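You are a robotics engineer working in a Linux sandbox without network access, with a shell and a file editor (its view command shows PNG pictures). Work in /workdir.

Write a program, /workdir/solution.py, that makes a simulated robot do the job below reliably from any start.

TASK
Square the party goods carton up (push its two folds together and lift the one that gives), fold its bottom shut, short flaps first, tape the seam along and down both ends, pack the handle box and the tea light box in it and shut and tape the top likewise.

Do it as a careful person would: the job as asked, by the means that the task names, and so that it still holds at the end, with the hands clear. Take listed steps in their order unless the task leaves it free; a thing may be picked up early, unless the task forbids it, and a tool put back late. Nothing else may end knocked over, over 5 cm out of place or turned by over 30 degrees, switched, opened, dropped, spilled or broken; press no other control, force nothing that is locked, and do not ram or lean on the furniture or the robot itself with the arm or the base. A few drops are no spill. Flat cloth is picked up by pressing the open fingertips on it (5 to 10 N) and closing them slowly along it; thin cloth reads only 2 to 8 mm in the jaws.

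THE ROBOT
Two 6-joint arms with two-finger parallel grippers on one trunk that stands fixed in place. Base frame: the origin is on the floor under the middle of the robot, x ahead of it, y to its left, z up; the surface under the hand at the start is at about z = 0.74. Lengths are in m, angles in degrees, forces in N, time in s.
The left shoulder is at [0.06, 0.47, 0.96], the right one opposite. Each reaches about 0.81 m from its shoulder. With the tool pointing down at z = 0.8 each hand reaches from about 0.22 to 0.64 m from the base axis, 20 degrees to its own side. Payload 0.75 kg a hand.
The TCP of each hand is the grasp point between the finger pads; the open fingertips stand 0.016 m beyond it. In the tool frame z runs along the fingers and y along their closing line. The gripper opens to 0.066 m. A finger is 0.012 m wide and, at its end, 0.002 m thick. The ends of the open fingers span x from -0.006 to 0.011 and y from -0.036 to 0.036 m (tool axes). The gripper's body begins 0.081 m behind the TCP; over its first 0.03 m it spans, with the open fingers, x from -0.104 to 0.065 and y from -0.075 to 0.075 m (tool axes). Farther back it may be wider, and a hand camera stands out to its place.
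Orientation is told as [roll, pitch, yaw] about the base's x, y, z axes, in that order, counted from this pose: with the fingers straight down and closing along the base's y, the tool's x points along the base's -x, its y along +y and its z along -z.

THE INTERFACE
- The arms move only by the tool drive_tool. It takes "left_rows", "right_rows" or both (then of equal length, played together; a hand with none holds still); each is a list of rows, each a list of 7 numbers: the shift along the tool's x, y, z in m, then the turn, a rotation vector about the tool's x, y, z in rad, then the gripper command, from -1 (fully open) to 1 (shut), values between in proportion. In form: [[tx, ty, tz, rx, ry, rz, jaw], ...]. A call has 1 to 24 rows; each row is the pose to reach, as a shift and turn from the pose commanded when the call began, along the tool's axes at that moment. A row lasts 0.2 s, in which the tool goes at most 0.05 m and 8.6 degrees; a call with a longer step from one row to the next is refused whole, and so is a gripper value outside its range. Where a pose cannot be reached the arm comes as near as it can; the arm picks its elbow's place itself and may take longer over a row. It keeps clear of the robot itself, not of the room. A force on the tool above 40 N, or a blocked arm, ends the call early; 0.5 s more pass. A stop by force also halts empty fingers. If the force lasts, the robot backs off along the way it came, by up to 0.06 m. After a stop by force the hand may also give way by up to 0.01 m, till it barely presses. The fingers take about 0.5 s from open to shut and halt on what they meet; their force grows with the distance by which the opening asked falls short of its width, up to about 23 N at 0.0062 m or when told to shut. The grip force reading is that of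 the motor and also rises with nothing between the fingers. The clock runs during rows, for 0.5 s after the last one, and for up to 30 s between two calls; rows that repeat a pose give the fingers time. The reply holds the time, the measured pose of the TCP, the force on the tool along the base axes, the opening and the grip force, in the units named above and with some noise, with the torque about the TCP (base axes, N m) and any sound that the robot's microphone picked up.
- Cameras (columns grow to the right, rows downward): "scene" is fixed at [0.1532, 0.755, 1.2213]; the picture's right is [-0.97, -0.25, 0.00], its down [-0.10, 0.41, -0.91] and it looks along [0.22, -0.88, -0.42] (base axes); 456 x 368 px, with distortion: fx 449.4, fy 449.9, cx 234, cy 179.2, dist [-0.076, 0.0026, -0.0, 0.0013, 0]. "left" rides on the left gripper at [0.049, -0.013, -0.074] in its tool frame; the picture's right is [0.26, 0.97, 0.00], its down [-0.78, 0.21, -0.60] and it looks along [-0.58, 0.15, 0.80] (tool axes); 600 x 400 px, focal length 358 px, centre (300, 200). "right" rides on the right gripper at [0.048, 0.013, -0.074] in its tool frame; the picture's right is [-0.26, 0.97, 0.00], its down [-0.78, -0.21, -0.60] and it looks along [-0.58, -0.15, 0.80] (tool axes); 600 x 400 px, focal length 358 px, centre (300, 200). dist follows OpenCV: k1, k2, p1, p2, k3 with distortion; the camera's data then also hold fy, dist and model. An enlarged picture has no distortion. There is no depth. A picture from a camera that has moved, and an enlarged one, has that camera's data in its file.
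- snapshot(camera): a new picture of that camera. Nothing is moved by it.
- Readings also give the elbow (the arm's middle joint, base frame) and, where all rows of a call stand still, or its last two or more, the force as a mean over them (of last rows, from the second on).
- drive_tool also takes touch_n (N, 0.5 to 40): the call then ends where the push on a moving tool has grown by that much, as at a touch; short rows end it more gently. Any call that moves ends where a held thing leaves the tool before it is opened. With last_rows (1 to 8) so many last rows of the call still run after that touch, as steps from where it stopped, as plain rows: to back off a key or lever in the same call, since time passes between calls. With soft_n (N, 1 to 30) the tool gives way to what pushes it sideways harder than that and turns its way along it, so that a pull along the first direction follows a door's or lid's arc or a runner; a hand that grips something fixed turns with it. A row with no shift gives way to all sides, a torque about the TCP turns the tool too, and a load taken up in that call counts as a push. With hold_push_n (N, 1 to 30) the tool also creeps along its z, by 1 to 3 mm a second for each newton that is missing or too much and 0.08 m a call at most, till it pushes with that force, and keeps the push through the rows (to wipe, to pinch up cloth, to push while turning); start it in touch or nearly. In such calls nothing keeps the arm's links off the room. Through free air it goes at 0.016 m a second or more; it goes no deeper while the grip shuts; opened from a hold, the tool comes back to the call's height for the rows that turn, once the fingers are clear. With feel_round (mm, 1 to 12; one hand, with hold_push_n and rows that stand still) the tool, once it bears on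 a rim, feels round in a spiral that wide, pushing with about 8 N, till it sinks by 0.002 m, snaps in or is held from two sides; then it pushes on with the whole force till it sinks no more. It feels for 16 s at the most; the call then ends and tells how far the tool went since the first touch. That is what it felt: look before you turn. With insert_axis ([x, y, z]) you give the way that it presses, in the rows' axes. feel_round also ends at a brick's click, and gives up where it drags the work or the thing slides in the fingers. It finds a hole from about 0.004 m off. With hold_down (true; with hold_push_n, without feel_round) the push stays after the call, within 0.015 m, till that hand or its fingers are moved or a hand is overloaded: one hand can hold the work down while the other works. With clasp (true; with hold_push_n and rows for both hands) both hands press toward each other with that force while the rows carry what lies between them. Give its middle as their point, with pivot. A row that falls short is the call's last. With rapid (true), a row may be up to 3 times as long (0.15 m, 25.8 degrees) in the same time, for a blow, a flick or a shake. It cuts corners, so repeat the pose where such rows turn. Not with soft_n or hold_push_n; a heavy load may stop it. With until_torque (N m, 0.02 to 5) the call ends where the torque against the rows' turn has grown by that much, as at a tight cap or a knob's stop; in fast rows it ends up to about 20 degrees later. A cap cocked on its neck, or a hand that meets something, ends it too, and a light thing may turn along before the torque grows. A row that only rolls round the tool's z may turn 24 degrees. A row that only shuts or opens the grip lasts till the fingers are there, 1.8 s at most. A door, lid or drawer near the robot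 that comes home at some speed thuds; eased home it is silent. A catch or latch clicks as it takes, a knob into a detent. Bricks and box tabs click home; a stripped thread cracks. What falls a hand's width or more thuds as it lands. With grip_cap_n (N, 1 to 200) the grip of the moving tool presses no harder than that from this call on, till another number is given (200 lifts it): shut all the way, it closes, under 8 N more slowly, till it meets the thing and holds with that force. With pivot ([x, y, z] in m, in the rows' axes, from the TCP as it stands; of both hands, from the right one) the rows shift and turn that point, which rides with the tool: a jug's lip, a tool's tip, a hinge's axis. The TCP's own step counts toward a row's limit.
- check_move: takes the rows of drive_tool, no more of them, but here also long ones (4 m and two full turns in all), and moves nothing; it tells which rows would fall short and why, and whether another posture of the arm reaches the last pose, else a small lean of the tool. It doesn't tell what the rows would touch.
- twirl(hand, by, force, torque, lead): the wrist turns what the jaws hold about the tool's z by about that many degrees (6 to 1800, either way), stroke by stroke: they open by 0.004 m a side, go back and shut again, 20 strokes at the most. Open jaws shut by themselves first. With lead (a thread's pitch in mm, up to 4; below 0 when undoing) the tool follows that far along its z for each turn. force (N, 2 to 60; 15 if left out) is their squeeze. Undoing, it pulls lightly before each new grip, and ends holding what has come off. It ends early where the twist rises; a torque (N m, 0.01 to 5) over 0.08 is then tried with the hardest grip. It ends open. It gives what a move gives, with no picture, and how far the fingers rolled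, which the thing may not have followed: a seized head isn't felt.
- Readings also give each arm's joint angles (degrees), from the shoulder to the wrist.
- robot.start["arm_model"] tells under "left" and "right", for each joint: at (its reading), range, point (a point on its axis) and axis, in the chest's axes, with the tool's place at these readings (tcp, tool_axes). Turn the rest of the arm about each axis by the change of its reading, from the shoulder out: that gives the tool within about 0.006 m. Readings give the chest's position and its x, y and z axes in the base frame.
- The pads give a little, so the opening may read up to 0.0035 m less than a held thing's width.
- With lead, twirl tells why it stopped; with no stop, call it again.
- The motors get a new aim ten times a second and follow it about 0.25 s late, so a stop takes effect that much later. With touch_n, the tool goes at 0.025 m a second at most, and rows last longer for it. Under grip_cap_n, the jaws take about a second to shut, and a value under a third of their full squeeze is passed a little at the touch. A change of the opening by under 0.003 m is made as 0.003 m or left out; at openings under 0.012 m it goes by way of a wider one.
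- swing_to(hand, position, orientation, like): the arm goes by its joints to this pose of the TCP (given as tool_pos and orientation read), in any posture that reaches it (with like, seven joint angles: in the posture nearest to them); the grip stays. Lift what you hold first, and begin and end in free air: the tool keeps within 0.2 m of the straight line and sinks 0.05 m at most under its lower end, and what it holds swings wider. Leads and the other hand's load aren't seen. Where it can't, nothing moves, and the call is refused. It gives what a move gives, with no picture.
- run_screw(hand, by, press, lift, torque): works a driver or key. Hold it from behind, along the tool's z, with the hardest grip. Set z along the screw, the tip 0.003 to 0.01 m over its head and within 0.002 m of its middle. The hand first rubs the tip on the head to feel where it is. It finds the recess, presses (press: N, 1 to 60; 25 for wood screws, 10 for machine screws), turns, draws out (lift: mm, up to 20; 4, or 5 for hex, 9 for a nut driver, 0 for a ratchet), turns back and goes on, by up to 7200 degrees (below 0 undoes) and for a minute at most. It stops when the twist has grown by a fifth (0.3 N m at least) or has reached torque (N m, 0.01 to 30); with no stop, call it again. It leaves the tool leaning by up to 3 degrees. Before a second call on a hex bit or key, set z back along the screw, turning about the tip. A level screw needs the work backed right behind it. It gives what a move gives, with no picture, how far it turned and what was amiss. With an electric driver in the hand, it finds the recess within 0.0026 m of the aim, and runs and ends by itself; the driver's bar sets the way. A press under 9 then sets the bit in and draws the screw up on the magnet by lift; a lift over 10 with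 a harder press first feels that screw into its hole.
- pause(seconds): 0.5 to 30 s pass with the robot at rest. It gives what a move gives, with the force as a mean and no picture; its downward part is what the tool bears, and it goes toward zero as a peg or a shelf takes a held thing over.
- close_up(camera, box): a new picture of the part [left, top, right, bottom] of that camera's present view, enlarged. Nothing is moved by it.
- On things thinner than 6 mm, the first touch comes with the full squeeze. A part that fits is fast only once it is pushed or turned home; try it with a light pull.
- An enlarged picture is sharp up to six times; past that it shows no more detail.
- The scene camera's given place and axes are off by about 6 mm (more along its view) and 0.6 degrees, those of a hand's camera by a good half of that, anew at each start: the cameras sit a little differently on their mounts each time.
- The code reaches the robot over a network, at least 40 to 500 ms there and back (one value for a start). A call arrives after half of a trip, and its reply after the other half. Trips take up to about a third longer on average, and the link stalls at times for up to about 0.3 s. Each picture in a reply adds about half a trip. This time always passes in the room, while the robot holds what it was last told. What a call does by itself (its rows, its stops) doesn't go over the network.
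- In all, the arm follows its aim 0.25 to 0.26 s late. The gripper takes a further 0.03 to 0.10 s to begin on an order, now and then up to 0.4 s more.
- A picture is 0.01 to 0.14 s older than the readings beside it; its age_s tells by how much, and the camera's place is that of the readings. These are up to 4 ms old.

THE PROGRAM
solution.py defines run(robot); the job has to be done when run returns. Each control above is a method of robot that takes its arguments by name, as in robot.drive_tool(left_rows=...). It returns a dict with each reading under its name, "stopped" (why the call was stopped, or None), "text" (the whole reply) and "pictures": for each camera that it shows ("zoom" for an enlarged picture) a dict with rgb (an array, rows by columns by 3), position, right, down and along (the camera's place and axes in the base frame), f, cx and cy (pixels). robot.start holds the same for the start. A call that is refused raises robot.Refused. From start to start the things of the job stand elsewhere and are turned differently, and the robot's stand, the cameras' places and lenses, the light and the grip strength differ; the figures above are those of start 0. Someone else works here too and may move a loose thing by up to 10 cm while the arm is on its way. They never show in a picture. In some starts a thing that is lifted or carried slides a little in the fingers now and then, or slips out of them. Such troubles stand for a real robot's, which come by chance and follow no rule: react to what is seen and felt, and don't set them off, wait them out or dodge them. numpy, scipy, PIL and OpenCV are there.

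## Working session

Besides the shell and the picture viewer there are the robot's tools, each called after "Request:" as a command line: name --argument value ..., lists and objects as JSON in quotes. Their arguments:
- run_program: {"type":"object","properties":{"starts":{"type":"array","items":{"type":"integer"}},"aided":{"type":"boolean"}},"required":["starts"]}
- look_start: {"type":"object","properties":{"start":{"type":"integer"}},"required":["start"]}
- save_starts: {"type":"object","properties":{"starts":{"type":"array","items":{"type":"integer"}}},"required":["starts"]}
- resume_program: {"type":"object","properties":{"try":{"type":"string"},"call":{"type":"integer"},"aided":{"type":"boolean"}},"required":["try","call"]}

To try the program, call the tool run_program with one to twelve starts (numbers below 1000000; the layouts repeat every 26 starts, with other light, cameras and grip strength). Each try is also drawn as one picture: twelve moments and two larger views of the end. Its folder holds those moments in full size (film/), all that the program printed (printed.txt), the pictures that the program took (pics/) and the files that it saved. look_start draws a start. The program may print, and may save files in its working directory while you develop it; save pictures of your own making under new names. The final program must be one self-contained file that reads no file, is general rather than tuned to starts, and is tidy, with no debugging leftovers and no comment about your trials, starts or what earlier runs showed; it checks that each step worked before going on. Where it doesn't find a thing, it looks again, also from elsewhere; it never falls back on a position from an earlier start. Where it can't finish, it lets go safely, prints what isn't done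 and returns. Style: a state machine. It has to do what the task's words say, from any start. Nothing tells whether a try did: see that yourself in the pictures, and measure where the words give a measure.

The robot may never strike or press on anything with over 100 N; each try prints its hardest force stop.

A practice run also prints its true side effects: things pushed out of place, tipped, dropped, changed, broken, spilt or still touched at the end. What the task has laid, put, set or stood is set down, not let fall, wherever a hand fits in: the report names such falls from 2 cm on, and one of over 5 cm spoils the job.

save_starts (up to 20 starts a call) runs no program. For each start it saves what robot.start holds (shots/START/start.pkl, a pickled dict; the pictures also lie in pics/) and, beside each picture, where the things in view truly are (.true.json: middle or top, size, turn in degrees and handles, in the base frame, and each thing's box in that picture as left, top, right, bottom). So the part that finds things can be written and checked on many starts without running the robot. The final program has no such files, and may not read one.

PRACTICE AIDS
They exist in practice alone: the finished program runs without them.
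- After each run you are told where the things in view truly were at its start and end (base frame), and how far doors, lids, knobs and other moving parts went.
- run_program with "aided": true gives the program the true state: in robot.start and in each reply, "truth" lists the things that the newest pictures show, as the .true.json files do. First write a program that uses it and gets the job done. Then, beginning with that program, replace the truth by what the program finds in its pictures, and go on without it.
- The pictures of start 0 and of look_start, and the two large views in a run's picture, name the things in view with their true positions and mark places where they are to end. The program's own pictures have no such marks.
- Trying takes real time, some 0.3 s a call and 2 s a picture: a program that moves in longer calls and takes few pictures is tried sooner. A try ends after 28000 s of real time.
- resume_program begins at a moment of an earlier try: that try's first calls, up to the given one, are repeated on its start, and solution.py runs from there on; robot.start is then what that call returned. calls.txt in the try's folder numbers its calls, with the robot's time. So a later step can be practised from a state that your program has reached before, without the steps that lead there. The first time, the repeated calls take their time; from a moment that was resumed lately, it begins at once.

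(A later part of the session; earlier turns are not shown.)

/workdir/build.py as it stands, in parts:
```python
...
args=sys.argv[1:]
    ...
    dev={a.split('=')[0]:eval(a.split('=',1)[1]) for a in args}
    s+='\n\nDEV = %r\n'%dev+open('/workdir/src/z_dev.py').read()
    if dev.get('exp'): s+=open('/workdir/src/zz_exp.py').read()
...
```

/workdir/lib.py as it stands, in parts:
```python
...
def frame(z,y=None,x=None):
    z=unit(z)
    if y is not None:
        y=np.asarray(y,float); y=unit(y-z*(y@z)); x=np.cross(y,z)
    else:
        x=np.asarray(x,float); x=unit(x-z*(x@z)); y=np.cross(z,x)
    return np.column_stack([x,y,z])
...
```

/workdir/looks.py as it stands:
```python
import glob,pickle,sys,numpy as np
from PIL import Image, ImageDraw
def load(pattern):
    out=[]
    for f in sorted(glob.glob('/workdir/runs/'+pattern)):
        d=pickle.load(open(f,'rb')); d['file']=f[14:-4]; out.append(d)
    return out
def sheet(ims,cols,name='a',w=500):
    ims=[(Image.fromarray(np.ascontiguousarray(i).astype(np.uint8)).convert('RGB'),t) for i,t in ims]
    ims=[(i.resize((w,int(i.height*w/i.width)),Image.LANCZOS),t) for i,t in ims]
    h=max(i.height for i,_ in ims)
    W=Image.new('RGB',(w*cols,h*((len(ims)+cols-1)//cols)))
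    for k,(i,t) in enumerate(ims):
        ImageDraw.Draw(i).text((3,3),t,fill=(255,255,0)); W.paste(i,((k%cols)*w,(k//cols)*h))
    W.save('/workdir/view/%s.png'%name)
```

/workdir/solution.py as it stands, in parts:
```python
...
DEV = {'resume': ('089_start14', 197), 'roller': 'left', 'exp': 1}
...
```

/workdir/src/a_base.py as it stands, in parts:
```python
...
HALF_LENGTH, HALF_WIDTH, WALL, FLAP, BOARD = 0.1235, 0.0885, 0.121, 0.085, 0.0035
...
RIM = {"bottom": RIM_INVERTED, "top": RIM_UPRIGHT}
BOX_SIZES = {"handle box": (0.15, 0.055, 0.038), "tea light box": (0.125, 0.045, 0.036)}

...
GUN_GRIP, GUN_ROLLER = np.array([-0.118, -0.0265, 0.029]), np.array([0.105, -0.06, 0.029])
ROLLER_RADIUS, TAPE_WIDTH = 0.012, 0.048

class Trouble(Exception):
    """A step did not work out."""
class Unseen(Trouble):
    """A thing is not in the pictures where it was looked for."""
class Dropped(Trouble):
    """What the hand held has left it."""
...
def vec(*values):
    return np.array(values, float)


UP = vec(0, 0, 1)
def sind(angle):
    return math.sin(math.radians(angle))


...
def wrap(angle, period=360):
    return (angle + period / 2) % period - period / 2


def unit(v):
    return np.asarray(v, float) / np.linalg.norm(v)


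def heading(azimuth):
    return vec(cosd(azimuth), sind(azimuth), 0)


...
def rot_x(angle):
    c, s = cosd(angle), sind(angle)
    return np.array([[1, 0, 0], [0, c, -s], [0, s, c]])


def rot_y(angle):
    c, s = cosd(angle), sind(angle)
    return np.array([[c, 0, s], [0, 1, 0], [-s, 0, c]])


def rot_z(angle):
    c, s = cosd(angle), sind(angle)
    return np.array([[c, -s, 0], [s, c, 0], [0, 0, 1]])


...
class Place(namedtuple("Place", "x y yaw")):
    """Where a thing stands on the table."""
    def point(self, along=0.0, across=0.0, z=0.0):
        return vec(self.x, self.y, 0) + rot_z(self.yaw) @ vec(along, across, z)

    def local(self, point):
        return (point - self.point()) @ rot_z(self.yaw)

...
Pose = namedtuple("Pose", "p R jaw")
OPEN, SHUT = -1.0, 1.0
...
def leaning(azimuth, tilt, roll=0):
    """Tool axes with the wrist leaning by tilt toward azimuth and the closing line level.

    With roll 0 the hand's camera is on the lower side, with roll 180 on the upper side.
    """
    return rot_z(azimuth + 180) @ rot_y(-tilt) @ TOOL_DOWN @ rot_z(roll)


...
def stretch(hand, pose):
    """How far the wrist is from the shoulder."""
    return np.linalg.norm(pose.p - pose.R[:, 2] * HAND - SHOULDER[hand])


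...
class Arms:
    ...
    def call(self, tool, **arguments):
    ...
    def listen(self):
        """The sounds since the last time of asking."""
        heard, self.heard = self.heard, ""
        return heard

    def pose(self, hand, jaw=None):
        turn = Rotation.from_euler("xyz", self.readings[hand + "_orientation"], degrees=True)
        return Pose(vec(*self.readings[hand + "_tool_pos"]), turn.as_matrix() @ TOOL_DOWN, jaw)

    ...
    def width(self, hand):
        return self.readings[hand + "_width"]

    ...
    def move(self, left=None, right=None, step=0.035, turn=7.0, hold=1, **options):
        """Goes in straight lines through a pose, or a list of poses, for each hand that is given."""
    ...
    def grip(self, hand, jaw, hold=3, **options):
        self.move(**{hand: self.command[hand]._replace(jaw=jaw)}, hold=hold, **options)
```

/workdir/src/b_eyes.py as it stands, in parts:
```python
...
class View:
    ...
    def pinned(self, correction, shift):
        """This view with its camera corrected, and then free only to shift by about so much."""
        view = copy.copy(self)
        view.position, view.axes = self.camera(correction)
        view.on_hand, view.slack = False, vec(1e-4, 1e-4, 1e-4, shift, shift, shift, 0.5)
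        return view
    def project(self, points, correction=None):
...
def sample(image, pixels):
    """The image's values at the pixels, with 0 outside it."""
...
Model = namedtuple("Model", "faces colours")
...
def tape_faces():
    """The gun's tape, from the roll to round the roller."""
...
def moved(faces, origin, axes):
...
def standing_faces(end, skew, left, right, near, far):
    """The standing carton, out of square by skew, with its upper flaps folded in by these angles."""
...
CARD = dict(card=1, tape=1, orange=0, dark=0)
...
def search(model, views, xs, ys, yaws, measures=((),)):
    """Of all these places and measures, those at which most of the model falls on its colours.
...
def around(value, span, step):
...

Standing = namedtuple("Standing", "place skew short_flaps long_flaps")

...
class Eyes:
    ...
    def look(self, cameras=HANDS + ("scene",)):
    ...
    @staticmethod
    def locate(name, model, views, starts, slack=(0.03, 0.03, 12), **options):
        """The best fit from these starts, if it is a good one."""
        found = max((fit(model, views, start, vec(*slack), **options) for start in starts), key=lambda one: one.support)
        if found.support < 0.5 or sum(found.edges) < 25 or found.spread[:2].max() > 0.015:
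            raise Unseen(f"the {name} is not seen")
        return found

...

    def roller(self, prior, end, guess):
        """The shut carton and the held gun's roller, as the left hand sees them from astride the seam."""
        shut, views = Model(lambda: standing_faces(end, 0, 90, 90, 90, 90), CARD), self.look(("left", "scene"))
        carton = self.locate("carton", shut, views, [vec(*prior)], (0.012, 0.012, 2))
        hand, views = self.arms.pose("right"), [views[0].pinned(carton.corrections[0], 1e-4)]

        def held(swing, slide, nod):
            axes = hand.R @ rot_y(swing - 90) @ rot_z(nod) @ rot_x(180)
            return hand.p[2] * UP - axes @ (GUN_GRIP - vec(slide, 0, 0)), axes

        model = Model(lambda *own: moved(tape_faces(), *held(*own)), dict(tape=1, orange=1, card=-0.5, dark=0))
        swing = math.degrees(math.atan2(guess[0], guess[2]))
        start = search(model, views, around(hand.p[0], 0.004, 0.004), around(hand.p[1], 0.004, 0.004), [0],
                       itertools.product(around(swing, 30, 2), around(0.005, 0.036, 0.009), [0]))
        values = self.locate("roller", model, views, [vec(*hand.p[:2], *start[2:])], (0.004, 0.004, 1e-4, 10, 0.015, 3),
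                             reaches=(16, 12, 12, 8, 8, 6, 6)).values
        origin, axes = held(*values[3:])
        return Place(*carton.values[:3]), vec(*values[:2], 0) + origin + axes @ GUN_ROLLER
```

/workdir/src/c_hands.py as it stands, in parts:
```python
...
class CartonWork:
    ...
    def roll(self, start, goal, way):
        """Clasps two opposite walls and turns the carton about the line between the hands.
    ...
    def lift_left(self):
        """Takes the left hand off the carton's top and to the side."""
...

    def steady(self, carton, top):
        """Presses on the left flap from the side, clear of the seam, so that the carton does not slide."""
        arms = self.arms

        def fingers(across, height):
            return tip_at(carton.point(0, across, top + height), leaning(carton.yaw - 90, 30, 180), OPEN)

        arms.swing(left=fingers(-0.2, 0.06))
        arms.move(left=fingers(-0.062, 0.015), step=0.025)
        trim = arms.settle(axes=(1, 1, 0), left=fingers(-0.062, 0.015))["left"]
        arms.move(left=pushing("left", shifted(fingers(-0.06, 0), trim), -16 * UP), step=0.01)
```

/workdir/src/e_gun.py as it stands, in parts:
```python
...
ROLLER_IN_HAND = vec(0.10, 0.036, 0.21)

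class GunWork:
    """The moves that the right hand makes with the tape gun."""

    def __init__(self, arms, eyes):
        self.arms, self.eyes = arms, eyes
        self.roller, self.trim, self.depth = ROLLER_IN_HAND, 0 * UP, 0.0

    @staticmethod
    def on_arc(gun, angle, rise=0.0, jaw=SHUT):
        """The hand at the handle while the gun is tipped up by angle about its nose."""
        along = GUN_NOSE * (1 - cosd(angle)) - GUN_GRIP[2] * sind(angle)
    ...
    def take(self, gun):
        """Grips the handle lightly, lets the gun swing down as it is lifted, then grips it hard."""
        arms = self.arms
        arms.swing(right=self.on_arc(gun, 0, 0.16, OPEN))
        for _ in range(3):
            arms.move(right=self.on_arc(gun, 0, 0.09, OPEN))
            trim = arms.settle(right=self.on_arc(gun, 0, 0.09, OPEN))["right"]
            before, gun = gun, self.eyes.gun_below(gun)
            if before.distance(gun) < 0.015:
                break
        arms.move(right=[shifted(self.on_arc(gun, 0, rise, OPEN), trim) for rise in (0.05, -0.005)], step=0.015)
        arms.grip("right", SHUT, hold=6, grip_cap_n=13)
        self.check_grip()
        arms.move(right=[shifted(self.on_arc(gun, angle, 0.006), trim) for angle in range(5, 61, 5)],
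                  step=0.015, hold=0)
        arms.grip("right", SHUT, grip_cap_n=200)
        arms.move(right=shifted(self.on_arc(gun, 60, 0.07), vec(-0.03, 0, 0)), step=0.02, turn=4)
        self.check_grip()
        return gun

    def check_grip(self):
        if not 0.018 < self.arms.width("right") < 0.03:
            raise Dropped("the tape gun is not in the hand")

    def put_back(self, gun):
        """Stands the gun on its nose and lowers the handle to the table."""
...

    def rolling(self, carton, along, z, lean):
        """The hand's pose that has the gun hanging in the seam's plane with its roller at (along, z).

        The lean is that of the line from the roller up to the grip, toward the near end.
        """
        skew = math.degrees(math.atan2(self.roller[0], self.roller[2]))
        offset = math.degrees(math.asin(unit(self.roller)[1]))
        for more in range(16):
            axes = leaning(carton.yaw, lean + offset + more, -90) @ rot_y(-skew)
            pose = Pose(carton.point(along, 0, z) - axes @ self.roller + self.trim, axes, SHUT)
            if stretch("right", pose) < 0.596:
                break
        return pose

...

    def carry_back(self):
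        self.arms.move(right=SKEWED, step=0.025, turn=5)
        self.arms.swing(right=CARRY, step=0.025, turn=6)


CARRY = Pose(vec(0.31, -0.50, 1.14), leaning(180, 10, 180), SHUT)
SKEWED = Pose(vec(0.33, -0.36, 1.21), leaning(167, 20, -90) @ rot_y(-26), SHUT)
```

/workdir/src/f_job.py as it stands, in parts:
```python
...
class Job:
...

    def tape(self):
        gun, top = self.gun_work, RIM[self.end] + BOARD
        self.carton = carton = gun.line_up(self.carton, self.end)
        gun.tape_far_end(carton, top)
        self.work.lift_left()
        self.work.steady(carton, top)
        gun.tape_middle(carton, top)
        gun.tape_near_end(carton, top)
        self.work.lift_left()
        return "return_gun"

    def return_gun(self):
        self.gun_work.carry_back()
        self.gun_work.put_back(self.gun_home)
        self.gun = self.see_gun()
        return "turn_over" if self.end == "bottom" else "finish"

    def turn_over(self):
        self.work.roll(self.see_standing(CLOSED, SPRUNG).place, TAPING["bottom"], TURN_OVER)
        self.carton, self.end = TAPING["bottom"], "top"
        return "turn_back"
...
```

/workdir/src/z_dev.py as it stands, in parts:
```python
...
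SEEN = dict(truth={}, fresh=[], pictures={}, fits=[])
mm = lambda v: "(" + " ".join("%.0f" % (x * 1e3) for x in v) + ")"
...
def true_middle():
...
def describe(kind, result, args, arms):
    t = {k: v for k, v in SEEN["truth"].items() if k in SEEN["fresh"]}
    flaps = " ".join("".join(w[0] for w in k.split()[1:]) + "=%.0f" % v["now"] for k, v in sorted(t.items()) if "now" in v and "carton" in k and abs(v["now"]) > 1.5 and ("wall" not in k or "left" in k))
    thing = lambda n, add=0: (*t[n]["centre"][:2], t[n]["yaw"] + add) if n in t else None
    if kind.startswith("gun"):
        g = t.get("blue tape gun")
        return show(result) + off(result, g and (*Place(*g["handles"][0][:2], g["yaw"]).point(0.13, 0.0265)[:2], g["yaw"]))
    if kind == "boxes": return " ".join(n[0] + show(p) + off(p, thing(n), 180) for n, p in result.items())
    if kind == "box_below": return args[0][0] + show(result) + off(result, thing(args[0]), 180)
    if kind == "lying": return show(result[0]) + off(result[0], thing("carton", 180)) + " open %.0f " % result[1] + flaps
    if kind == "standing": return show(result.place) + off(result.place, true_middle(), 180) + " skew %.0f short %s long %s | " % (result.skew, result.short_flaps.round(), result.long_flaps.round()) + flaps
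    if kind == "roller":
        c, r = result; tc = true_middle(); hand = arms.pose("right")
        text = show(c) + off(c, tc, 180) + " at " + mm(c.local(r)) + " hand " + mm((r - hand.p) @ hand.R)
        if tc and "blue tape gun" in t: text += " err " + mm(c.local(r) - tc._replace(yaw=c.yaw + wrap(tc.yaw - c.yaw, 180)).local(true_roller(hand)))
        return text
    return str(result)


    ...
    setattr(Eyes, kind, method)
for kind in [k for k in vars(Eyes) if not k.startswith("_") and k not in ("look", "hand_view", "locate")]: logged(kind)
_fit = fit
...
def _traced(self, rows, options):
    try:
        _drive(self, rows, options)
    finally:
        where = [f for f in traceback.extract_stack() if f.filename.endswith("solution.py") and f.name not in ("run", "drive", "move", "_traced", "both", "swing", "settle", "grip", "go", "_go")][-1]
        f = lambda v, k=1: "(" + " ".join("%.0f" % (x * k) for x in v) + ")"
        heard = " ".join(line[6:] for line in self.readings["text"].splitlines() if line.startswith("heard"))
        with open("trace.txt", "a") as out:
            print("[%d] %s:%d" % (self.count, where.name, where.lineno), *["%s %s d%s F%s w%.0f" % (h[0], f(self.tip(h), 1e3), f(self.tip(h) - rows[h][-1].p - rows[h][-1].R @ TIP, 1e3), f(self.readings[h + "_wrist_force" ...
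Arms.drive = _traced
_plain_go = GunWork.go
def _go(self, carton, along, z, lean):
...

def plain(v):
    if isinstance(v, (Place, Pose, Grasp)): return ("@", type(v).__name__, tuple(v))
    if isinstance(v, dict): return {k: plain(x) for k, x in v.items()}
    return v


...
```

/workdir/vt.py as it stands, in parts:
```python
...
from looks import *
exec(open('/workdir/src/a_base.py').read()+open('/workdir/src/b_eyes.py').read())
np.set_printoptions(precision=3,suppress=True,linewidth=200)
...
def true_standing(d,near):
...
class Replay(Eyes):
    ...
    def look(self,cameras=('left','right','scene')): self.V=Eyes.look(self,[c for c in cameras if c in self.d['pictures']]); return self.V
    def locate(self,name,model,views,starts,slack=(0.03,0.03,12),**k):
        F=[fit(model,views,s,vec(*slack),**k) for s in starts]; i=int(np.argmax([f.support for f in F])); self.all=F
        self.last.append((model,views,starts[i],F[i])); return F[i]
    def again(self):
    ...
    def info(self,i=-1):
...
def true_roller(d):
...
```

View /workdir/view/a.png

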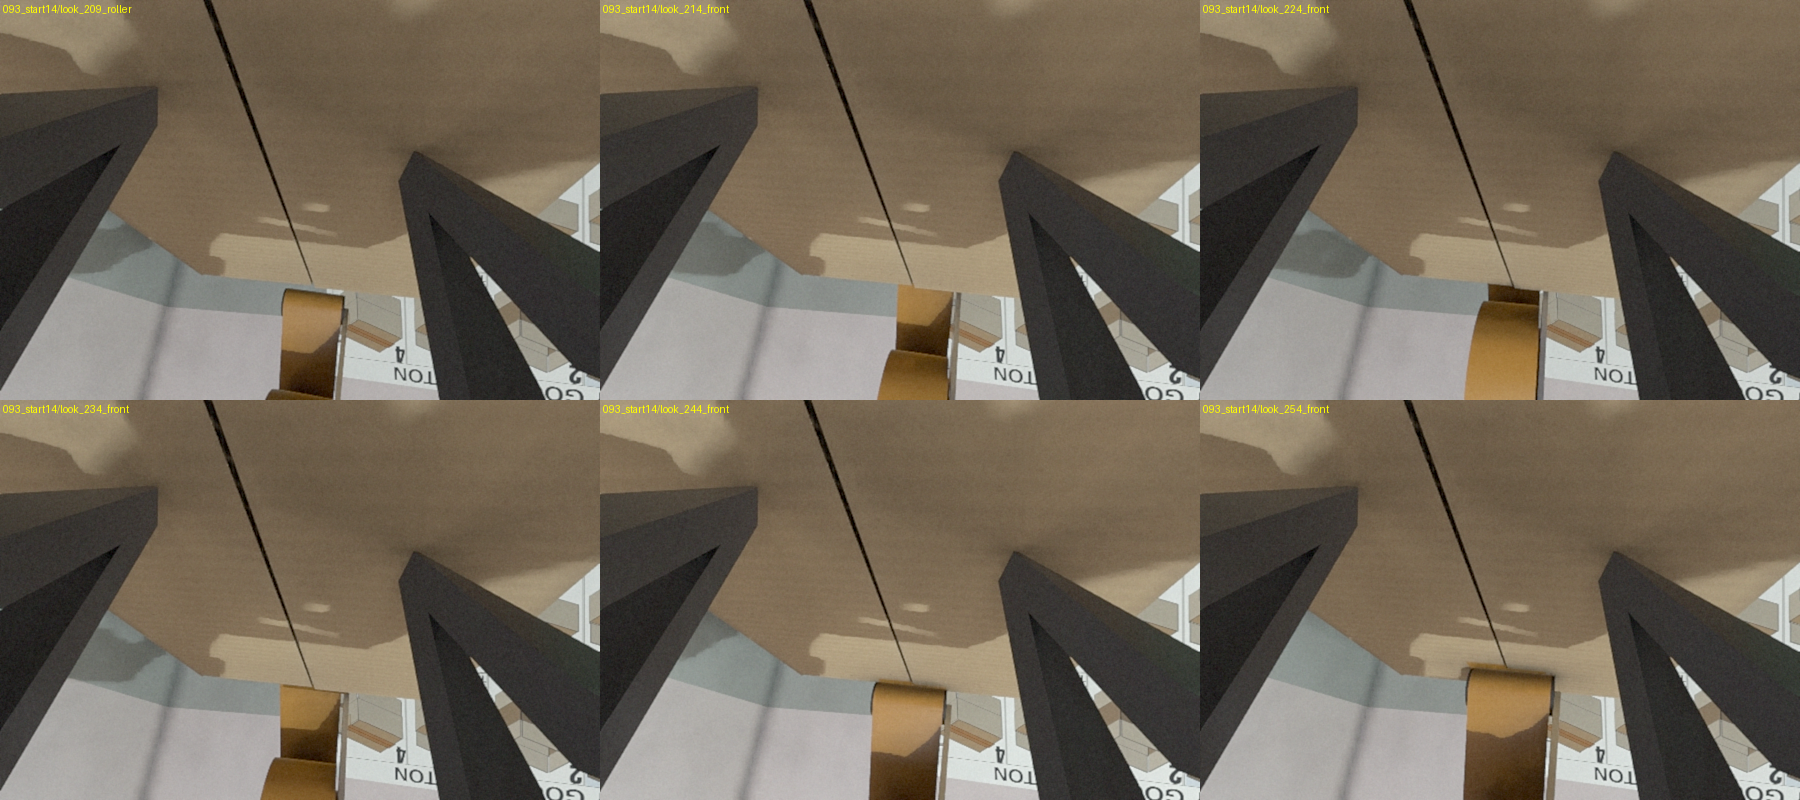

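```bash
cd /workdir && python3 - <<'EOF'
s=open('src/b_eyes.py').read()
s=s.replace('''Standing = namedtuple(''','''ALONGS, ACROSSES = around(0, 0.12, 0.001), around(0, 0.075, 0.0005)


def from_above(view, image, carton, z):
    """The part of the image that shows the carton's top, in rows along the seam and columns across it."""
    grid = np.stack(np.meshgrid(ALONGS, ACROSSES, [z], indexing="ij"), axis=-1)[:, :, 0]
    return sample(image, view.project(carton.point() + grid @ rot_z(carton.yaw).T))


def darkness(view, carton, z, size):
    """How much darker the carton's top is in marks of up to this size than around them."""
    level = np.log(from_above(view, view.rgb[..., 0].astype(np.float32), carton, z) + 4)
    return ndimage.grey_closing(level, size) - level


def on_seam(view, carton, z, start):
    """The view with its camera moved so that the seam, bare or taped, lies where it should from start on."""
    tape = from_above(view, view.shares["tape"], carton, z)
    band = 3 * ndimage.uniform_filter1d(tape, 96, axis=1) - 2 * ndimage.uniform_filter1d(tape, 144, axis=1)
    marks, rows = np.minimum(darkness(view, carton, z, (1, 15)), 0.5) + 0.2 * band, np.flatnonzero(ALONGS > start)

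    def strength(line):
        columns = (line[0] + sind(line[1]) * ALONGS[rows] - ACROSSES[0]) / 0.0005
        return sample(marks, np.stack([columns, rows], axis=-1)).mean()

    shift, turn = max(itertools.product(around(0, 0.02, 0.0005), around(0, 6, 0.3)), key=strength)
    seen, view = Place(*carton.point(0, shift)[:2], carton.yaw + turn), copy.copy(view)
    if strength((shift, turn)) > 0.08:
        view.position, view.axes = carton.point(*seen.local(view.position)), rot_z(-turn) @ view.axes
    view.note = (shift, turn, strength((shift, turn)))
    return view


Standing = namedtuple(''')
a=s.index('    def roller(self')
s=s[:a]+'''    def shut(self, prior, end, cameras, start):
        """The shut carton, and the left hand's view of it with the camera set right by the seam from start on."""
        model, views = Model(lambda: standing_faces(end, 0, 90, 90, 90, 90), CARD), self.look(cameras)
        found = self.locate("carton", model, views, [vec(*prior)], (0.012, 0.012, 2))
        carton = Place(*found.values)
        return carton, on_seam(views[0].pinned(found.corrections[0], 1e-4), carton, TOP[end], start)

    def roller(self, prior, end, guess):
        """The shut carton and the held gun's roller, as the left hand sees them from astride the seam."""
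        carton, view = self.shut(prior, end, ("left", "scene"), -0.11)
        hand = self.arms.pose("right")

        def held(swing, slide, nod):
            axes = hand.R @ rot_y(swing - 90) @ rot_z(nod) @ rot_x(180)
            return hand.p[2] * UP - axes @ (GUN_GRIP - vec(slide, 0, 0)), axes

        model = Model(lambda *own: moved(tape_faces(), *held(*own)), dict(tape=1, orange=1, card=-0.5, dark=0))
        swing = math.degrees(math.atan2(guess[0], guess[2]))
        start = search(model, [view], around(hand.p[0], 0.004, 0.004), around(hand.p[1], 0.004, 0.004), [0],
                       itertools.product(around(swing, 30, 2), around(0.005, 0.036, 0.009), [0]))
        values = self.locate("roller", model, [view], [vec(*hand.p[:2], *start[2:])], (0.004, 0.004, 1e-4, 10, 0.015, 3),
                             reaches=(16, 12, 12, 8, 8, 6, 6)).values
        origin, axes = held(*values[3:])
        return carton, vec(*values[:2], 0) + origin + axes @ GUN_ROLLER

    def roller_on_top(self, carton, end, guess):
        """How far along and across the seam the roller is, by its black end as seen from the left."""
        _, view = self.shut(carton, end, ("left",), -0.11)
        carton = _
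        dark = darkness(view, carton, TOP[end], (25, 50)) > 0.8
        dark &= (np.abs(ALONGS - guess) < 0.04)[:, None] & (np.abs(ACROSSES) > 0.003)
        rows, columns = np.nonzero(dark)
        self.note = view.note, dark, view, carton
        if len(rows) < 40:
            raise Unseen("the roller is not seen")
        last = np.argsort(columns)[:20]
        return ALONGS[rows[last]].mean(), ACROSSES[columns[last]].mean() + ROLLER_LENGTH / 2
'''
open('src/b_eyes.py','w').write(s)
s=open('src/a_base.py').read()
s=s.replace('''BOX_SIZES =''','''TOP = {end: rim + BOARD for end, rim in RIM.items()}
BOX_SIZES =''').replace("ROLLER_RADIUS, TAPE_WIDTH = 0.012, 0.048","ROLLER_RADIUS, ROLLER_LENGTH, TAPE_WIDTH = 0.012, 0.052, 0.048")
open('src/a_base.py','w').write(s)
EOF
cat > t.py <<'EOF'
exec(open('/workdir/vt.py').read())
D=load('093_start14/look_*_side.pkl')
ims=[]
for d in D:
    e=Replay(d); c=Place(*d['carton']); hand=Pose(*d['hands']['right'])
    read=c.local(hand.p+hand.R@d['roller']); t=true_standing(d,c.yaw)
    t0=time.time()
    try: r=e.roller_on_top(c,'bottom',read[0]-0.018)
    except Unseen as u: r=(0,0)
    tr=Place(*t).local(true_roller(d)) if t is not None else (0,0)
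    n,dark,view,cc=e.note
    print(d['file'],'%.1fs'%(time.time()-t0),np.round(vec(*r)*1e3,1),np.round(vec(*tr[:2])*1e3,1),np.round(n,4),e.info())
    im=np.stack([from_above(view,view.rgb[...,k].astype(np.float32),cc,TOP['bottom']) for k in range(3)],-1); im=(im/255)**0.7*255
    im[dark]=(255,0,0); im[:,150]=(0,0,255)
    ims.append((cv2.resize(im,(301,482)),d['file'][12:]))
for d in load('093_start14/look_*_roller.pkl')+load('089_start14/look_*_roller.pkl')+load('08*_start17/look_*_roller.pkl'):
    e=Replay(d); c,r=e.again(); t=true_standing(d,c.yaw)
    if t is not None: print(d['file'],np.round(c.local(r)*1e3),np.round(Place(*t).local(true_roller(d))*1e3),e.last[-1][1][0].note,e.info(0))
sheet(ims,5,w=301)
EOF
python3 t.py
```

```text
093_start14/look_258_side 0.2s [-69.8  -0.6] [-74.1  -2.2] [-0.002 -0.6    0.249] sup 0.48 [75] spr [6.5 5.6 1.6] rot [2.2] sw [-0.] ds [2. 4. 0.]
093_start14/look_263_side 0.2s [-57.6  -1. ] [-54.1  -2.8] [-0.005  0.9    0.226] sup 0.51 [84] spr [6.5 5.5 1.6] rot [4.1] sw [0.] ds [-8. -4.  0.]
093_start14/look_268_side 0.2s [-35.5  -1.2] [-32.6  -1.3] [0.003 0.6   0.202] sup 0.49 [82] spr [6.5 5.9 1.6] rot [3.4] sw [-0.4] ds [-3.  9.  0.]
093_start14/look_273_side 0.2s [-15.2   1.5] [-13.3   2.1] [0.004 1.2   0.199] sup 0.68 [111] spr [6.4 5.9 1.6] rot [3.9] sw [-0.4] ds [-2. 13.  0.]
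093_start14/look_278_side 0.2s [12.4 -1.4] [12.3 -0.4] [-0.002 -0.3    0.186] sup 0.61 [101] spr [6.5 5.4 1.6] rot [2.9] sw [-0.3] ds [-2.  0.  0.]
093_start14/look_283_side 0.2s [36.8 -1.7] [34.3 -0.3] [-0.001 -0.3    0.179] sup 0.61 [104] spr [6.5 5.4 1.6] rot [2.9] sw [-0.3] ds [-2. -1.  0.]
093_start14/look_288_side 0.2s [60.5 -6.4] [57.3 -1.6] [0.002 0.3   0.195] sup 0.59 [102] spr [6.5 5.5 1.6] rot [2.4] sw [-0.2] ds [0. 3. 0.]
093_start14/look_293_side 0.2s [77.8 -5.5] [73.3 -0.8] [ 0.002 -0.6    0.223] sup 0.72 [116] spr [6.4 5.4 1.6] rot [3.3] sw [-0.1] ds [-5.  3.  1.]
093_start14/look_298_side 0.2s [88.4 -7.4] [85.  -4.6] [ 0.001 -0.9    0.24 ] sup 0.66 [106] spr [6.3 5.9 1.6] rot [8.1] sw [0.5] ds [-30.   1.   1.]
```

View /workdir/view/a.png

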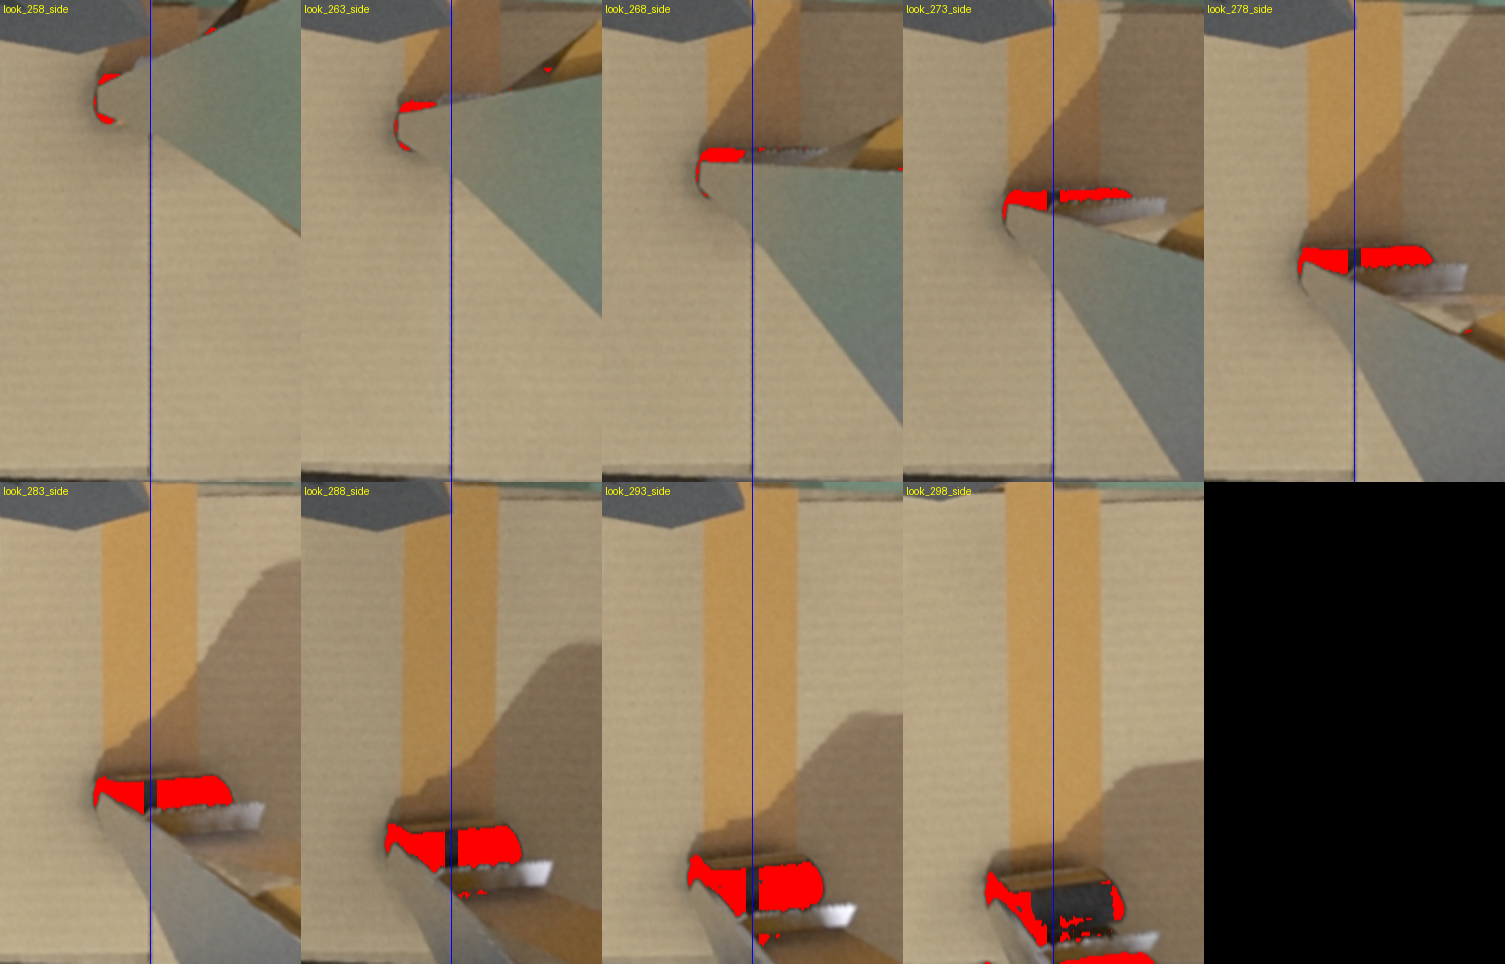

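```bash
cd /workdir && python3 - <<'EOF'
s=open('src/b_eyes.py').read()
s=s.replace('''def on_seam(view, carton, z, start):
    """The view with its camera moved so that the seam, bare or taped, lies where it should from start on."""
''','''def on_seam(view, carton, z):
    """The view with its camera moved so that the seam, bare or taped, lies where it should."""
''').replace('''    marks, rows = np.minimum(darkness(view, carton, z, (1, 15)), 0.5) + 0.2 * band, np.flatnonzero(ALONGS > start)
''','''    marks = np.minimum(darkness(view, carton, z, (1, 15)), 0.5) + 0.2 * band
''').replace('''        columns = (line[0] + sind(line[1]) * ALONGS[rows] - ACROSSES[0]) / 0.0005
        return sample(marks, np.stack([columns, rows], axis=-1)).mean()
''','''        columns = (line[0] + sind(line[1]) * ALONGS - ACROSSES[0]) / 0.0005
        return sample(marks, np.stack([columns, np.arange(len(ALONGS))], axis=-1)).mean()
''').replace('''    seen, view = Place(*carton.point(0, shift)[:2], carton.yaw + turn), copy.copy(view)
    if strength((shift, turn)) > 0.08:
        view.position, view.axes = carton.point(*seen.local(view.position)), rot_z(-turn) @ view.axes
    view.note = (shift, turn, strength((shift, turn)))
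''','''    print("      seam %.0f %.1f %.2f" % (shift * 1e3, turn, strength((shift, turn))))
    if strength((shift, turn)) < 0.07:
        raise Unseen("the seam is not seen")
    seen, view = Place(*carton.point(0, shift)[:2], carton.yaw + turn), copy.copy(view)
    view.position, view.axes = carton.point(*seen.local(view.position)), rot_z(-turn) @ view.axes
''')
s=s.replace('''    def locate(name, model, views, starts, slack=(0.03, 0.03, 12), **options):''','''    def locate(name, model, views, starts, slack=(0.03, 0.03, 12), least=0.5, **options):''').replace("found.support < 0.5 or sum","found.support < least or sum")
s=s.replace('''    def shut(self, prior, end, cameras, start):
        """The shut carton, and the left hand's view of it with the camera set right by the seam from start on."""''','''    def shut(self, prior, end, cameras):
        """The shut carton, and the left hand's view of it with the camera set right by the seam."""''')
s=s.replace('''[vec(*prior)], (0.012, 0.012, 2))
        carton = Place(*found.values)
        return carton, on_seam(views[0].pinned(found.corrections[0], 1e-4), carton, TOP[end], start)''','''[vec(*prior)], (0.012, 0.012, 2), least=0.3)
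        carton = Place(*found.values)
        return carton, on_seam(views[0].pinned(found.corrections[0], 1e-4), carton, TOP[end])''')
s=s.replace('''("left", "scene"), -0.11)''','''("left", "scene"))''')
a=s.index('    def roller_on_top(')
s=s[:a]+'''    def roller_on_top(self, prior, end, guess):
        """How far along and across the seam the roller is, by its black end as seen from the left."""
        carton, view = self.shut(prior, end, ("left",))
        dark = darkness(view, carton, TOP[end], (25, 50)) > 0.8
        rows, columns = np.nonzero(dark & (np.abs(ALONGS - guess) < 0.04)[:, None] & (np.abs(ACROSSES) > 0.003))
        if len(rows) < 40:
            raise Unseen("the roller is not seen")
        last = np.argsort(columns)[:20]
        return vec(ALONGS[rows[last]].mean(), ACROSSES[columns[last]].mean() + ROLLER_END)

    def bare_seam(self, prior, end):
        """How much of the seam's length has no tape on it."""
        carton, view = self.shut(prior, end, ("left",))
        tape = from_above(view, view.shares["tape"] + view.shares["orange"], carton, TOP[end])
        covered = tape[np.abs(ALONGS) < 0.112][:, np.abs(ACROSSES) < 0.018].mean(axis=1) > 0.4
        return 0.001 * np.sum(~covered)
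'''
open('src/b_eyes.py','w').write(s)
s=open('src/a_base.py').read()
s=s.replace("ROLLER_RADIUS, ROLLER_LENGTH, TAPE_WIDTH = 0.012, 0.052, 0.048","ROLLER_RADIUS, ROLLER_END, TAPE_WIDTH = 0.012, 0.027, 0.048")
open('src/a_base.py','w').write(s)

s=open('src/e_gun.py').read()
a=s.index('    def rolling(self'); b=s.index('    def carry_back')
new='''    def carry_out(self):
        self.arms.move(right=CARRY, step=0.025, turn=5)
        self.arms.swing(right=SKEWED, step=0.025, turn=6)
        self.arms.grip("right", SHUT)

'''
s=s[:a]+new+s[b:]
s=s.replace('''        self.roller, self.trim, self.depth = ROLLER_IN_HAND, 0 * UP, 0.0
''','')
s+='''

class Taping:
    """One run of the held gun up the far wall, along the seam and down the near wall.

    A stage is the roller's aim along the seam, its height over the top, and the lean of the gun toward the near end.
    """

    def __init__(self, arms, eyes, carton, end):
        self.arms, self.eyes, self.carton, self.end = arms, eyes, carton, end
        self.roller, self.trim, self.drift = ROLLER_IN_HAND, np.zeros(3), np.zeros(2)
        self.along = self.depth = 0.0

    def pose(self, along, z, lean):
        """The hand's pose that has the gun hanging in the seam's plane at a stage."""
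        skew = math.degrees(math.atan2(self.roller[0], self.roller[2]))
        offset = math.degrees(math.asin(unit(self.roller)[1]))
        for more in range(16):
            axes = leaning(self.carton.yaw, lean + offset + more, -90) @ rot_y(-skew)
            pose = Pose(self.carton.point(*(vec(along, 0, TOP[self.end] + z) + self.trim)) - axes @ self.roller, axes, SHUT)
            if stretch("right", pose) < 0.596:
                break
        return pose

    def read(self):
        """Where the arm's readings put the roller, in the carton's frame."""
        hand = self.arms.pose("right")
        return self.carton.local(hand.p + hand.R @ self.roller - TOP[self.end] * UP)

    def where(self):
        return self.read()[:2] + self.drift

    def go(self, along, z, lean):
        """Goes to a stage and returns the torque that pries the gun up, about the wrist."""
        self.arms.move(right=self.pose(along, z, lean), step=0.01)
        return self.arms.torque("right") @ heading(self.carton.yaw + 90)

    def line_up(self):
        """Brings the roller over the far end of the seam and measures where it is in the hand."""
        arms, hover = self.arms, vec(-0.165, 0, 0.025)
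        arms.move(right=self.pose(-0.15, 0.06, 25), step=0.025, turn=5)
        for _ in range(4):
            arms.move(right=self.pose(hover[0], hover[2], 15), step=0.015, hold=2)
            check_gun(arms)
            hand, lag = arms.pose("right"), hover + self.trim - self.read()
            self.carton, seen = self.eyes.roller(self.carton, self.end, self.roller)
            before, self.roller, self.trim = self.roller, (seen - hand.p) @ hand.R, lag * (0.5, 1, 0.5)
            if np.linalg.norm(self.roller - before) < 0.012:
                return
        raise Trouble("the tape gun does not keep its place in the hand")

    def watch(self):
        """Learns from the left hand's picture how far the roller has drifted from the readings."""
        try:
            self.drift = self.eyes.roller_on_top(self.carton, self.end, self.read()[0] - 0.02) - self.read()[:2]
        except Unseen:
            pass

    def press(self, along, z, lean, inward, load_of=float, watched=False):
        """Goes to a stage and corrects the aim till the roller is on the seam and the torque shows a firm press.

        The wrist has play, so the roller only presses once the hand aims well into the carton.
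        """
        for _ in range(5):
            load = load_of(self.go(along + self.depth * inward[0], z + self.depth * inward[1], lean))
            if watched:
                self.watch()
            off = self.where()[1]
            self.trim[1] -= np.clip(0.8 * off, -0.012, 0.012)
            self.depth = min(self.depth + np.clip(0.012 * (0.9 - load), -0.008, 0.008), 0.035)
            if load > 0.45 and abs(off) < 0.007:
                break
        return load > 0.45

    def over_wall(self, stages, inward, load_of=float):
        """Rolls through the stages on a wall and counts how often the tape was heard to come off its roll."""
        rips, self.depth = 0, 0.0
        for stage in stages:
            self.arms.listen()
            self.press(*stage, inward, load_of)
            rips += "rip" in self.arms.listen()
        return rips

    def far_wall(self):
        """Rolls up the far wall and over its edge. Down there the gun has to hang plumb, or its plate is in the way."""
        wall = -HALF_LENGTH - ROLLER_RADIUS
        self.go(wall - 0.03, -0.02, 11)
        self.go(wall - 0.02, -0.048, 3)
        self.trim[1] -= self.where()[1] + 0.008
        rips = self.over_wall([(wall + 0.038, z, lean) for z, lean in ((-0.048, -5), (-0.034, -3), (-0.02, 0), (-0.005, 5))], (1, 0))
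        self.go(wall + 0.034 + self.depth, 0.012, 12)
        self.go(wall + 0.05 + self.depth, 0.002, 16)
        self.along, self.depth = -0.09, 0.004
        return rips

    def on_top(self):
        lean = float(np.interp(self.along, (-0.08, -0.04, 0.1), (17, 19, 57)))
        return self.along, ROLLER_RADIUS - 0.02 - 0.0008 * (lean - 19), lean

    def roll_to(self, goal, watched=False):
        """Rolls along the top till the roller has come so far."""
        for _ in range(10):
            self.along += 0.02
            self.press(*self.on_top(), (0, -1), watched=watched)
            if self.where()[0] > goal:
                return
        raise Trouble("the roller does not get along the seam")

    def near_wall(self):
        """Rolls on till the gun drops off the near edge, then down the near wall, and breaks the tape."""
        for _ in range(10):
            self.along += 0.008
            along, z, lean = self.on_top()
            if self.go(along, z - self.depth, lean) < -0.1:
                break
        else:
            raise Trouble("the roller does not come to the carton's near edge")
        hanging = self.go(along, -0.02, lean)
        rips = self.over_wall([(along - 0.045, z, lean) for z in NEAR_WALL], (-1, 0), lambda torque: 1.2 * (hanging - torque))
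        self.go(along, NEAR_WALL[-1], lean)
        self.go(0.19, 0.07, 46)
        self.arms.move(right=self.pose(0.05, 0.1, 36), step=0.025, turn=5)
        return rips
'''
s=s.replace('''    def check_grip(self):
        if not 0.018 < self.arms.width("right") < 0.03:
            raise Dropped("the tape gun is not in the hand")

''','').replace("self.check_grip()","check_gun(arms)")
s=s.replace('''

class GunWork:''','''NEAR_WALL = (-0.02, -0.03, -0.04, -0.05, -0.06, -0.07, -0.08, -0.09)


def check_gun(arms):
    if not 0.018 < arms.width("right") < 0.03:
        raise Dropped("the tape gun is not in the hand")


class GunWork:''')
open('src/e_gun.py','w').write(s)

s=open('src/c_hands.py').read()
s=s.replace('''    def steady(self, carton, top):''','''    def watch_from_left(self, carton, top):
        """Turns the left hand's camera on the carton's top from the side, clear of the gun's way."""
        sight, camera = unit(vec(-0.40, 0.12, 0.9)), vec(0.049, -0.013, -0.074)
        axes = leaning(carton.yaw - 90, 58, 180)
        self.arms.swing(left=Pose(carton.point(-0.01, 0, top) - axes @ (0.38 * sight + camera), axes, OPEN))

    def steady(self, carton, top):''')
open('src/c_hands.py','w').write(s)

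s=open('src/f_job.py').read()
a=s.index('    def tape(self)'); b=s.index('    def return_gun')
s=s[:a]+'''    def tape(self):
        taping, top = Taping(self.arms, self.eyes, self.carton, self.end), TOP[self.end]
        self.gun_work.carry_out()
        taping.line_up()
        self.carton = taping.carton
        print("far rips", taping.far_wall())
        taping.roll_to(-0.06)
        self.work.lift_left()
        self.work.watch_from_left(self.carton, top)
        taping.watch()
        taping.roll_to(0.025, watched=True)
        self.work.steady(self.carton, top)
        taping.roll_to(0.085)
        print("near rips", taping.near_wall())
        self.work.lift_left()
        self.work.watch_from_left(self.carton, top)
        self.eyes.bare_seam(self.carton, self.end)
        return "return_gun"

'''+s[b:]
open('src/f_job.py','w').write(s)

s=open('src/z_dev.py').read()
a=s.index('_plain_go = '); b=s.index('def plain(v)')
s=s[:a]+'''_plain_go = Taping.go
def _go(self, along, z, lean):
    torque = _plain_go(self, along, z, lean); arms = self.arms; hand = arms.pose("right"); carton = self.carton
    heard = " ".join(line[6:] for line in arms.readings["text"].splitlines() if line.startswith("heard")); true = ""
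    if DEV.get("roller"):
        SEEN["fresh"] = []; arms.call("snapshot", camera="right"); arms.call("snapshot", camera=DEV["roller"])
        if true_middle(): SEEN["middle"] = true_middle()._replace(yaw=carton.yaw + wrap(true_middle().yaw - carton.yaw, 180))
        carton = SEEN.get("middle", carton)
        g = SEEN["truth"]["blue tape gun"]; d = carton.local(vec(*g["handles"][0])) - carton.local(true_roller(hand))
        true = "true" + "*" * ("middle" in SEEN) + mm(carton.local(true_roller(hand) - TOP[self.end] * UP)) + " lean %.0f" % math.degrees(math.atan2(d[0], d[2]))
    print("[%d]" % arms.count, mm((along, z, lean / 1e3)), "side %.0f" % (self.trim[1] * 1e3), "read", mm(self.read()), "est", mm(self.where()), true, "T%.2f" % torque, "w%.1f" % (arms.width("right") * 1e3), heard, file=open("tape.txt", "a"))
    return torque
Taping.go = _go


'''+s[b:]
s=s.replace('''    return str(result)
''','''    if kind == "roller_on_top":
        tc = true_middle()
        return mm(result) + (" true " + mm(tc._replace(yaw=args[0].yaw + wrap(tc.yaw - args[0].yaw, 180)).local(true_roller(arms.pose("right")))[:2]) if tc and "blue tape gun" in t else "")
    return str(result)
''').replace('("look", "hand_view", "locate")','("look", "hand_view", "locate", "shut")').replace('"go", "_go")','"go", "_go", "press")')
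open('src/z_dev.py','w').write(s)
s=open('vt.py').read()
s=s.replace("def locate(self,name,model,views,starts,slack=(0.03,0.03,12),**k):","def locate(self,name,model,views,starts,slack=(0.03,0.03,12),least=0,**k):")
open('vt.py','w').write(s)
EOF
python3 build.py "resume=('089_start14',197)" states=1 "roller='scene'" && python3 -c "import solution"
```

```text
(no output)
```

Request:
resume_program --try "089_start14" --call 197 --aided true

```text
start 14: the program ran to its end; ended at 466 s after 55 calls; force stops 0; side effects: tape gun is still touched; picture: runs/094_start14/film.png
truly, at the start (base frame, m): party goods carton middle [0.442, -0.072, 0.742], turned -72.0 degrees; handle box middle [0.407, 0.299, 0.759], turned 96.0 degrees; party goods carton inside top [0.39, -0.089, 0.828], turned -72.0 degrees; tea light box middle [0.561, 0.269, 0.758], turned 33.0 degrees; party goods carton left bottom flap middle [0.336, -0.07, 0.749], turned to 0.0 degrees (shut 90.0, open 0.0); party goods carton front bottom flap middle [0.343, -0.104, 0.742], turned to 0.0 degrees (shut 90.0, open 0.0); party goods carton left wall middle [0.431, -0.039, 0.749], turned to 2.0 degrees (shut 90.0, open 0.0); party goods carton back bottom flap middle [0.396, -0.266, 0.752], turned to 0.0 degrees (shut 90.0, open 0.0); party goods carton back wall middle [0.495, -0.234, 0.752], turned to 178.0 degrees (shut 90.0, open 0.0); party goods carton left top flap middle [0.526, -0.008, 0.749], turned to 0.0 degrees (shut 90.0, open 0.0); party goods carton front top flap middle [0.541, -0.04, 0.742], turned to 0.0 degrees (shut 90.0, open 0.0); party goods carton back top flap middle [0.594, -0.201, 0.752], turned to -0.0 degrees (shut 90.0, open 0.0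)
truly, at the end (base frame, m): handle box middle [0.365, 0.317, 0.759], turned -176.0 degrees; party goods carton inside top [0.36, -0.131, 0.941], turned -14.0 degrees; tea light box middle [0.548, 0.315, 0.758], turned 3.0 degrees; blue tape gun middle [0.382, -0.149, 1.103], turned -5.0 degrees; party goods carton back bottom flap middle [0.377, -0.091, 0.947], turned to 90.3 degrees (shut 90.0, open 0.0); party goods carton front bottom flap middle [0.35, -0.174, 0.947], turned to 90.4 degrees (shut 90.0, open 0.0); party goods carton back wall middle [0.388, -0.049, 0.886], turned to 92.3 degrees (shut 90.0, open 0.0); party goods carton left bottom flap middle [0.287, -0.115, 0.941], turned to 93.2 degrees (shut 90.0, open 0.0); party goods carton right bottom flap middle [0.44, -0.15, 0.941], turned to 92.9 degrees (shut 90.0, open 0.0); party goods carton left wall middle [0.245, -0.103, 0.886], turned to 87.7 degrees (shut 90.0, open 0.0); party goods carton back top flap middle [0.388, -0.049, 0.783], turned to 0.5 degrees (shut 90.0, open 0.0); party goods carton left top flap middle [0.245, -0.103, 0.787], turned to 0.1 degrees (shut 90.0, open 0.0)
truly, parts that move: party goods carton left bottom flap turns from 90 (shut) to 0 (open) degrees: 0 at the start, 0 to 93.3 on the way, 93.2 at the end; party goods carton front bottom flap turns from 90 (shut) to 0 (open) degrees: 0 at the start, 0 to 90.4 on the way, 90.4 at the end; party goods carton left wall turns from 90 (shut) to 0 (open) degrees: 2 at the start, 2 to 87.7 on the way, 87.7 at the end; party goods carton back bottom flap turns from 90 (shut) to 0 (open) degrees: 0 at the start, 0 to 90.4 on the way, 90.3 at the end; party goods carton back wall turns from 90 (shut) to 0 (open) degrees: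 178 at the start, 92.3 to 178 on the way, 92.3 at the end; party goods carton left top flap turns from 90 (shut) to 0 (open) degrees: 0 at the start, 0 to 0.2 on the way, 0.1 at the end; party goods carton front top flap turns from 90 (shut) to 0 (open) degrees: 0 at the start, 0 to 0 on the way, 0 at the end; party goods carton back top flap turns from 90 (shut) to 0 (open) degrees: -0 at the start, -0.2 to 0.5 on the way, 0.5 at the end
== [198] tape t=399
      seam -0 -0.6 0.46
   [206] roller (364 -139 165.8) at (-163 47 987) hand (140 26 174) sup 0.89 0.86
      seam -3 1.5 0.47
   [209] roller (365 -140 165.6) at (-149 -4 961) hand (135 37 170) sup 0.86 0.86
      seam -2 0.6 0.47
   [212] roller (364 -140 165.7) at (-171 0 965) hand (137 30 173) sup 0.88 0.90
far rips 3
TROUBLE the left hand cannot reach [0.448 0.019 1.181] [('tape', 1547), ('watch_from_left', 1078)]
left [0.3087 0.088  1.0299] [63.0, 2.1, 0.0, 98.4, -17.3, 53.8, 32.9] [5.0, -8.3, 0.8]
right [ 0.3192 -0.135   1.1521] [57.5, -15.5, 0.0, 101.9, -15.3, 46.8, -25.8] [1.0, 1.6, 8.9]
```

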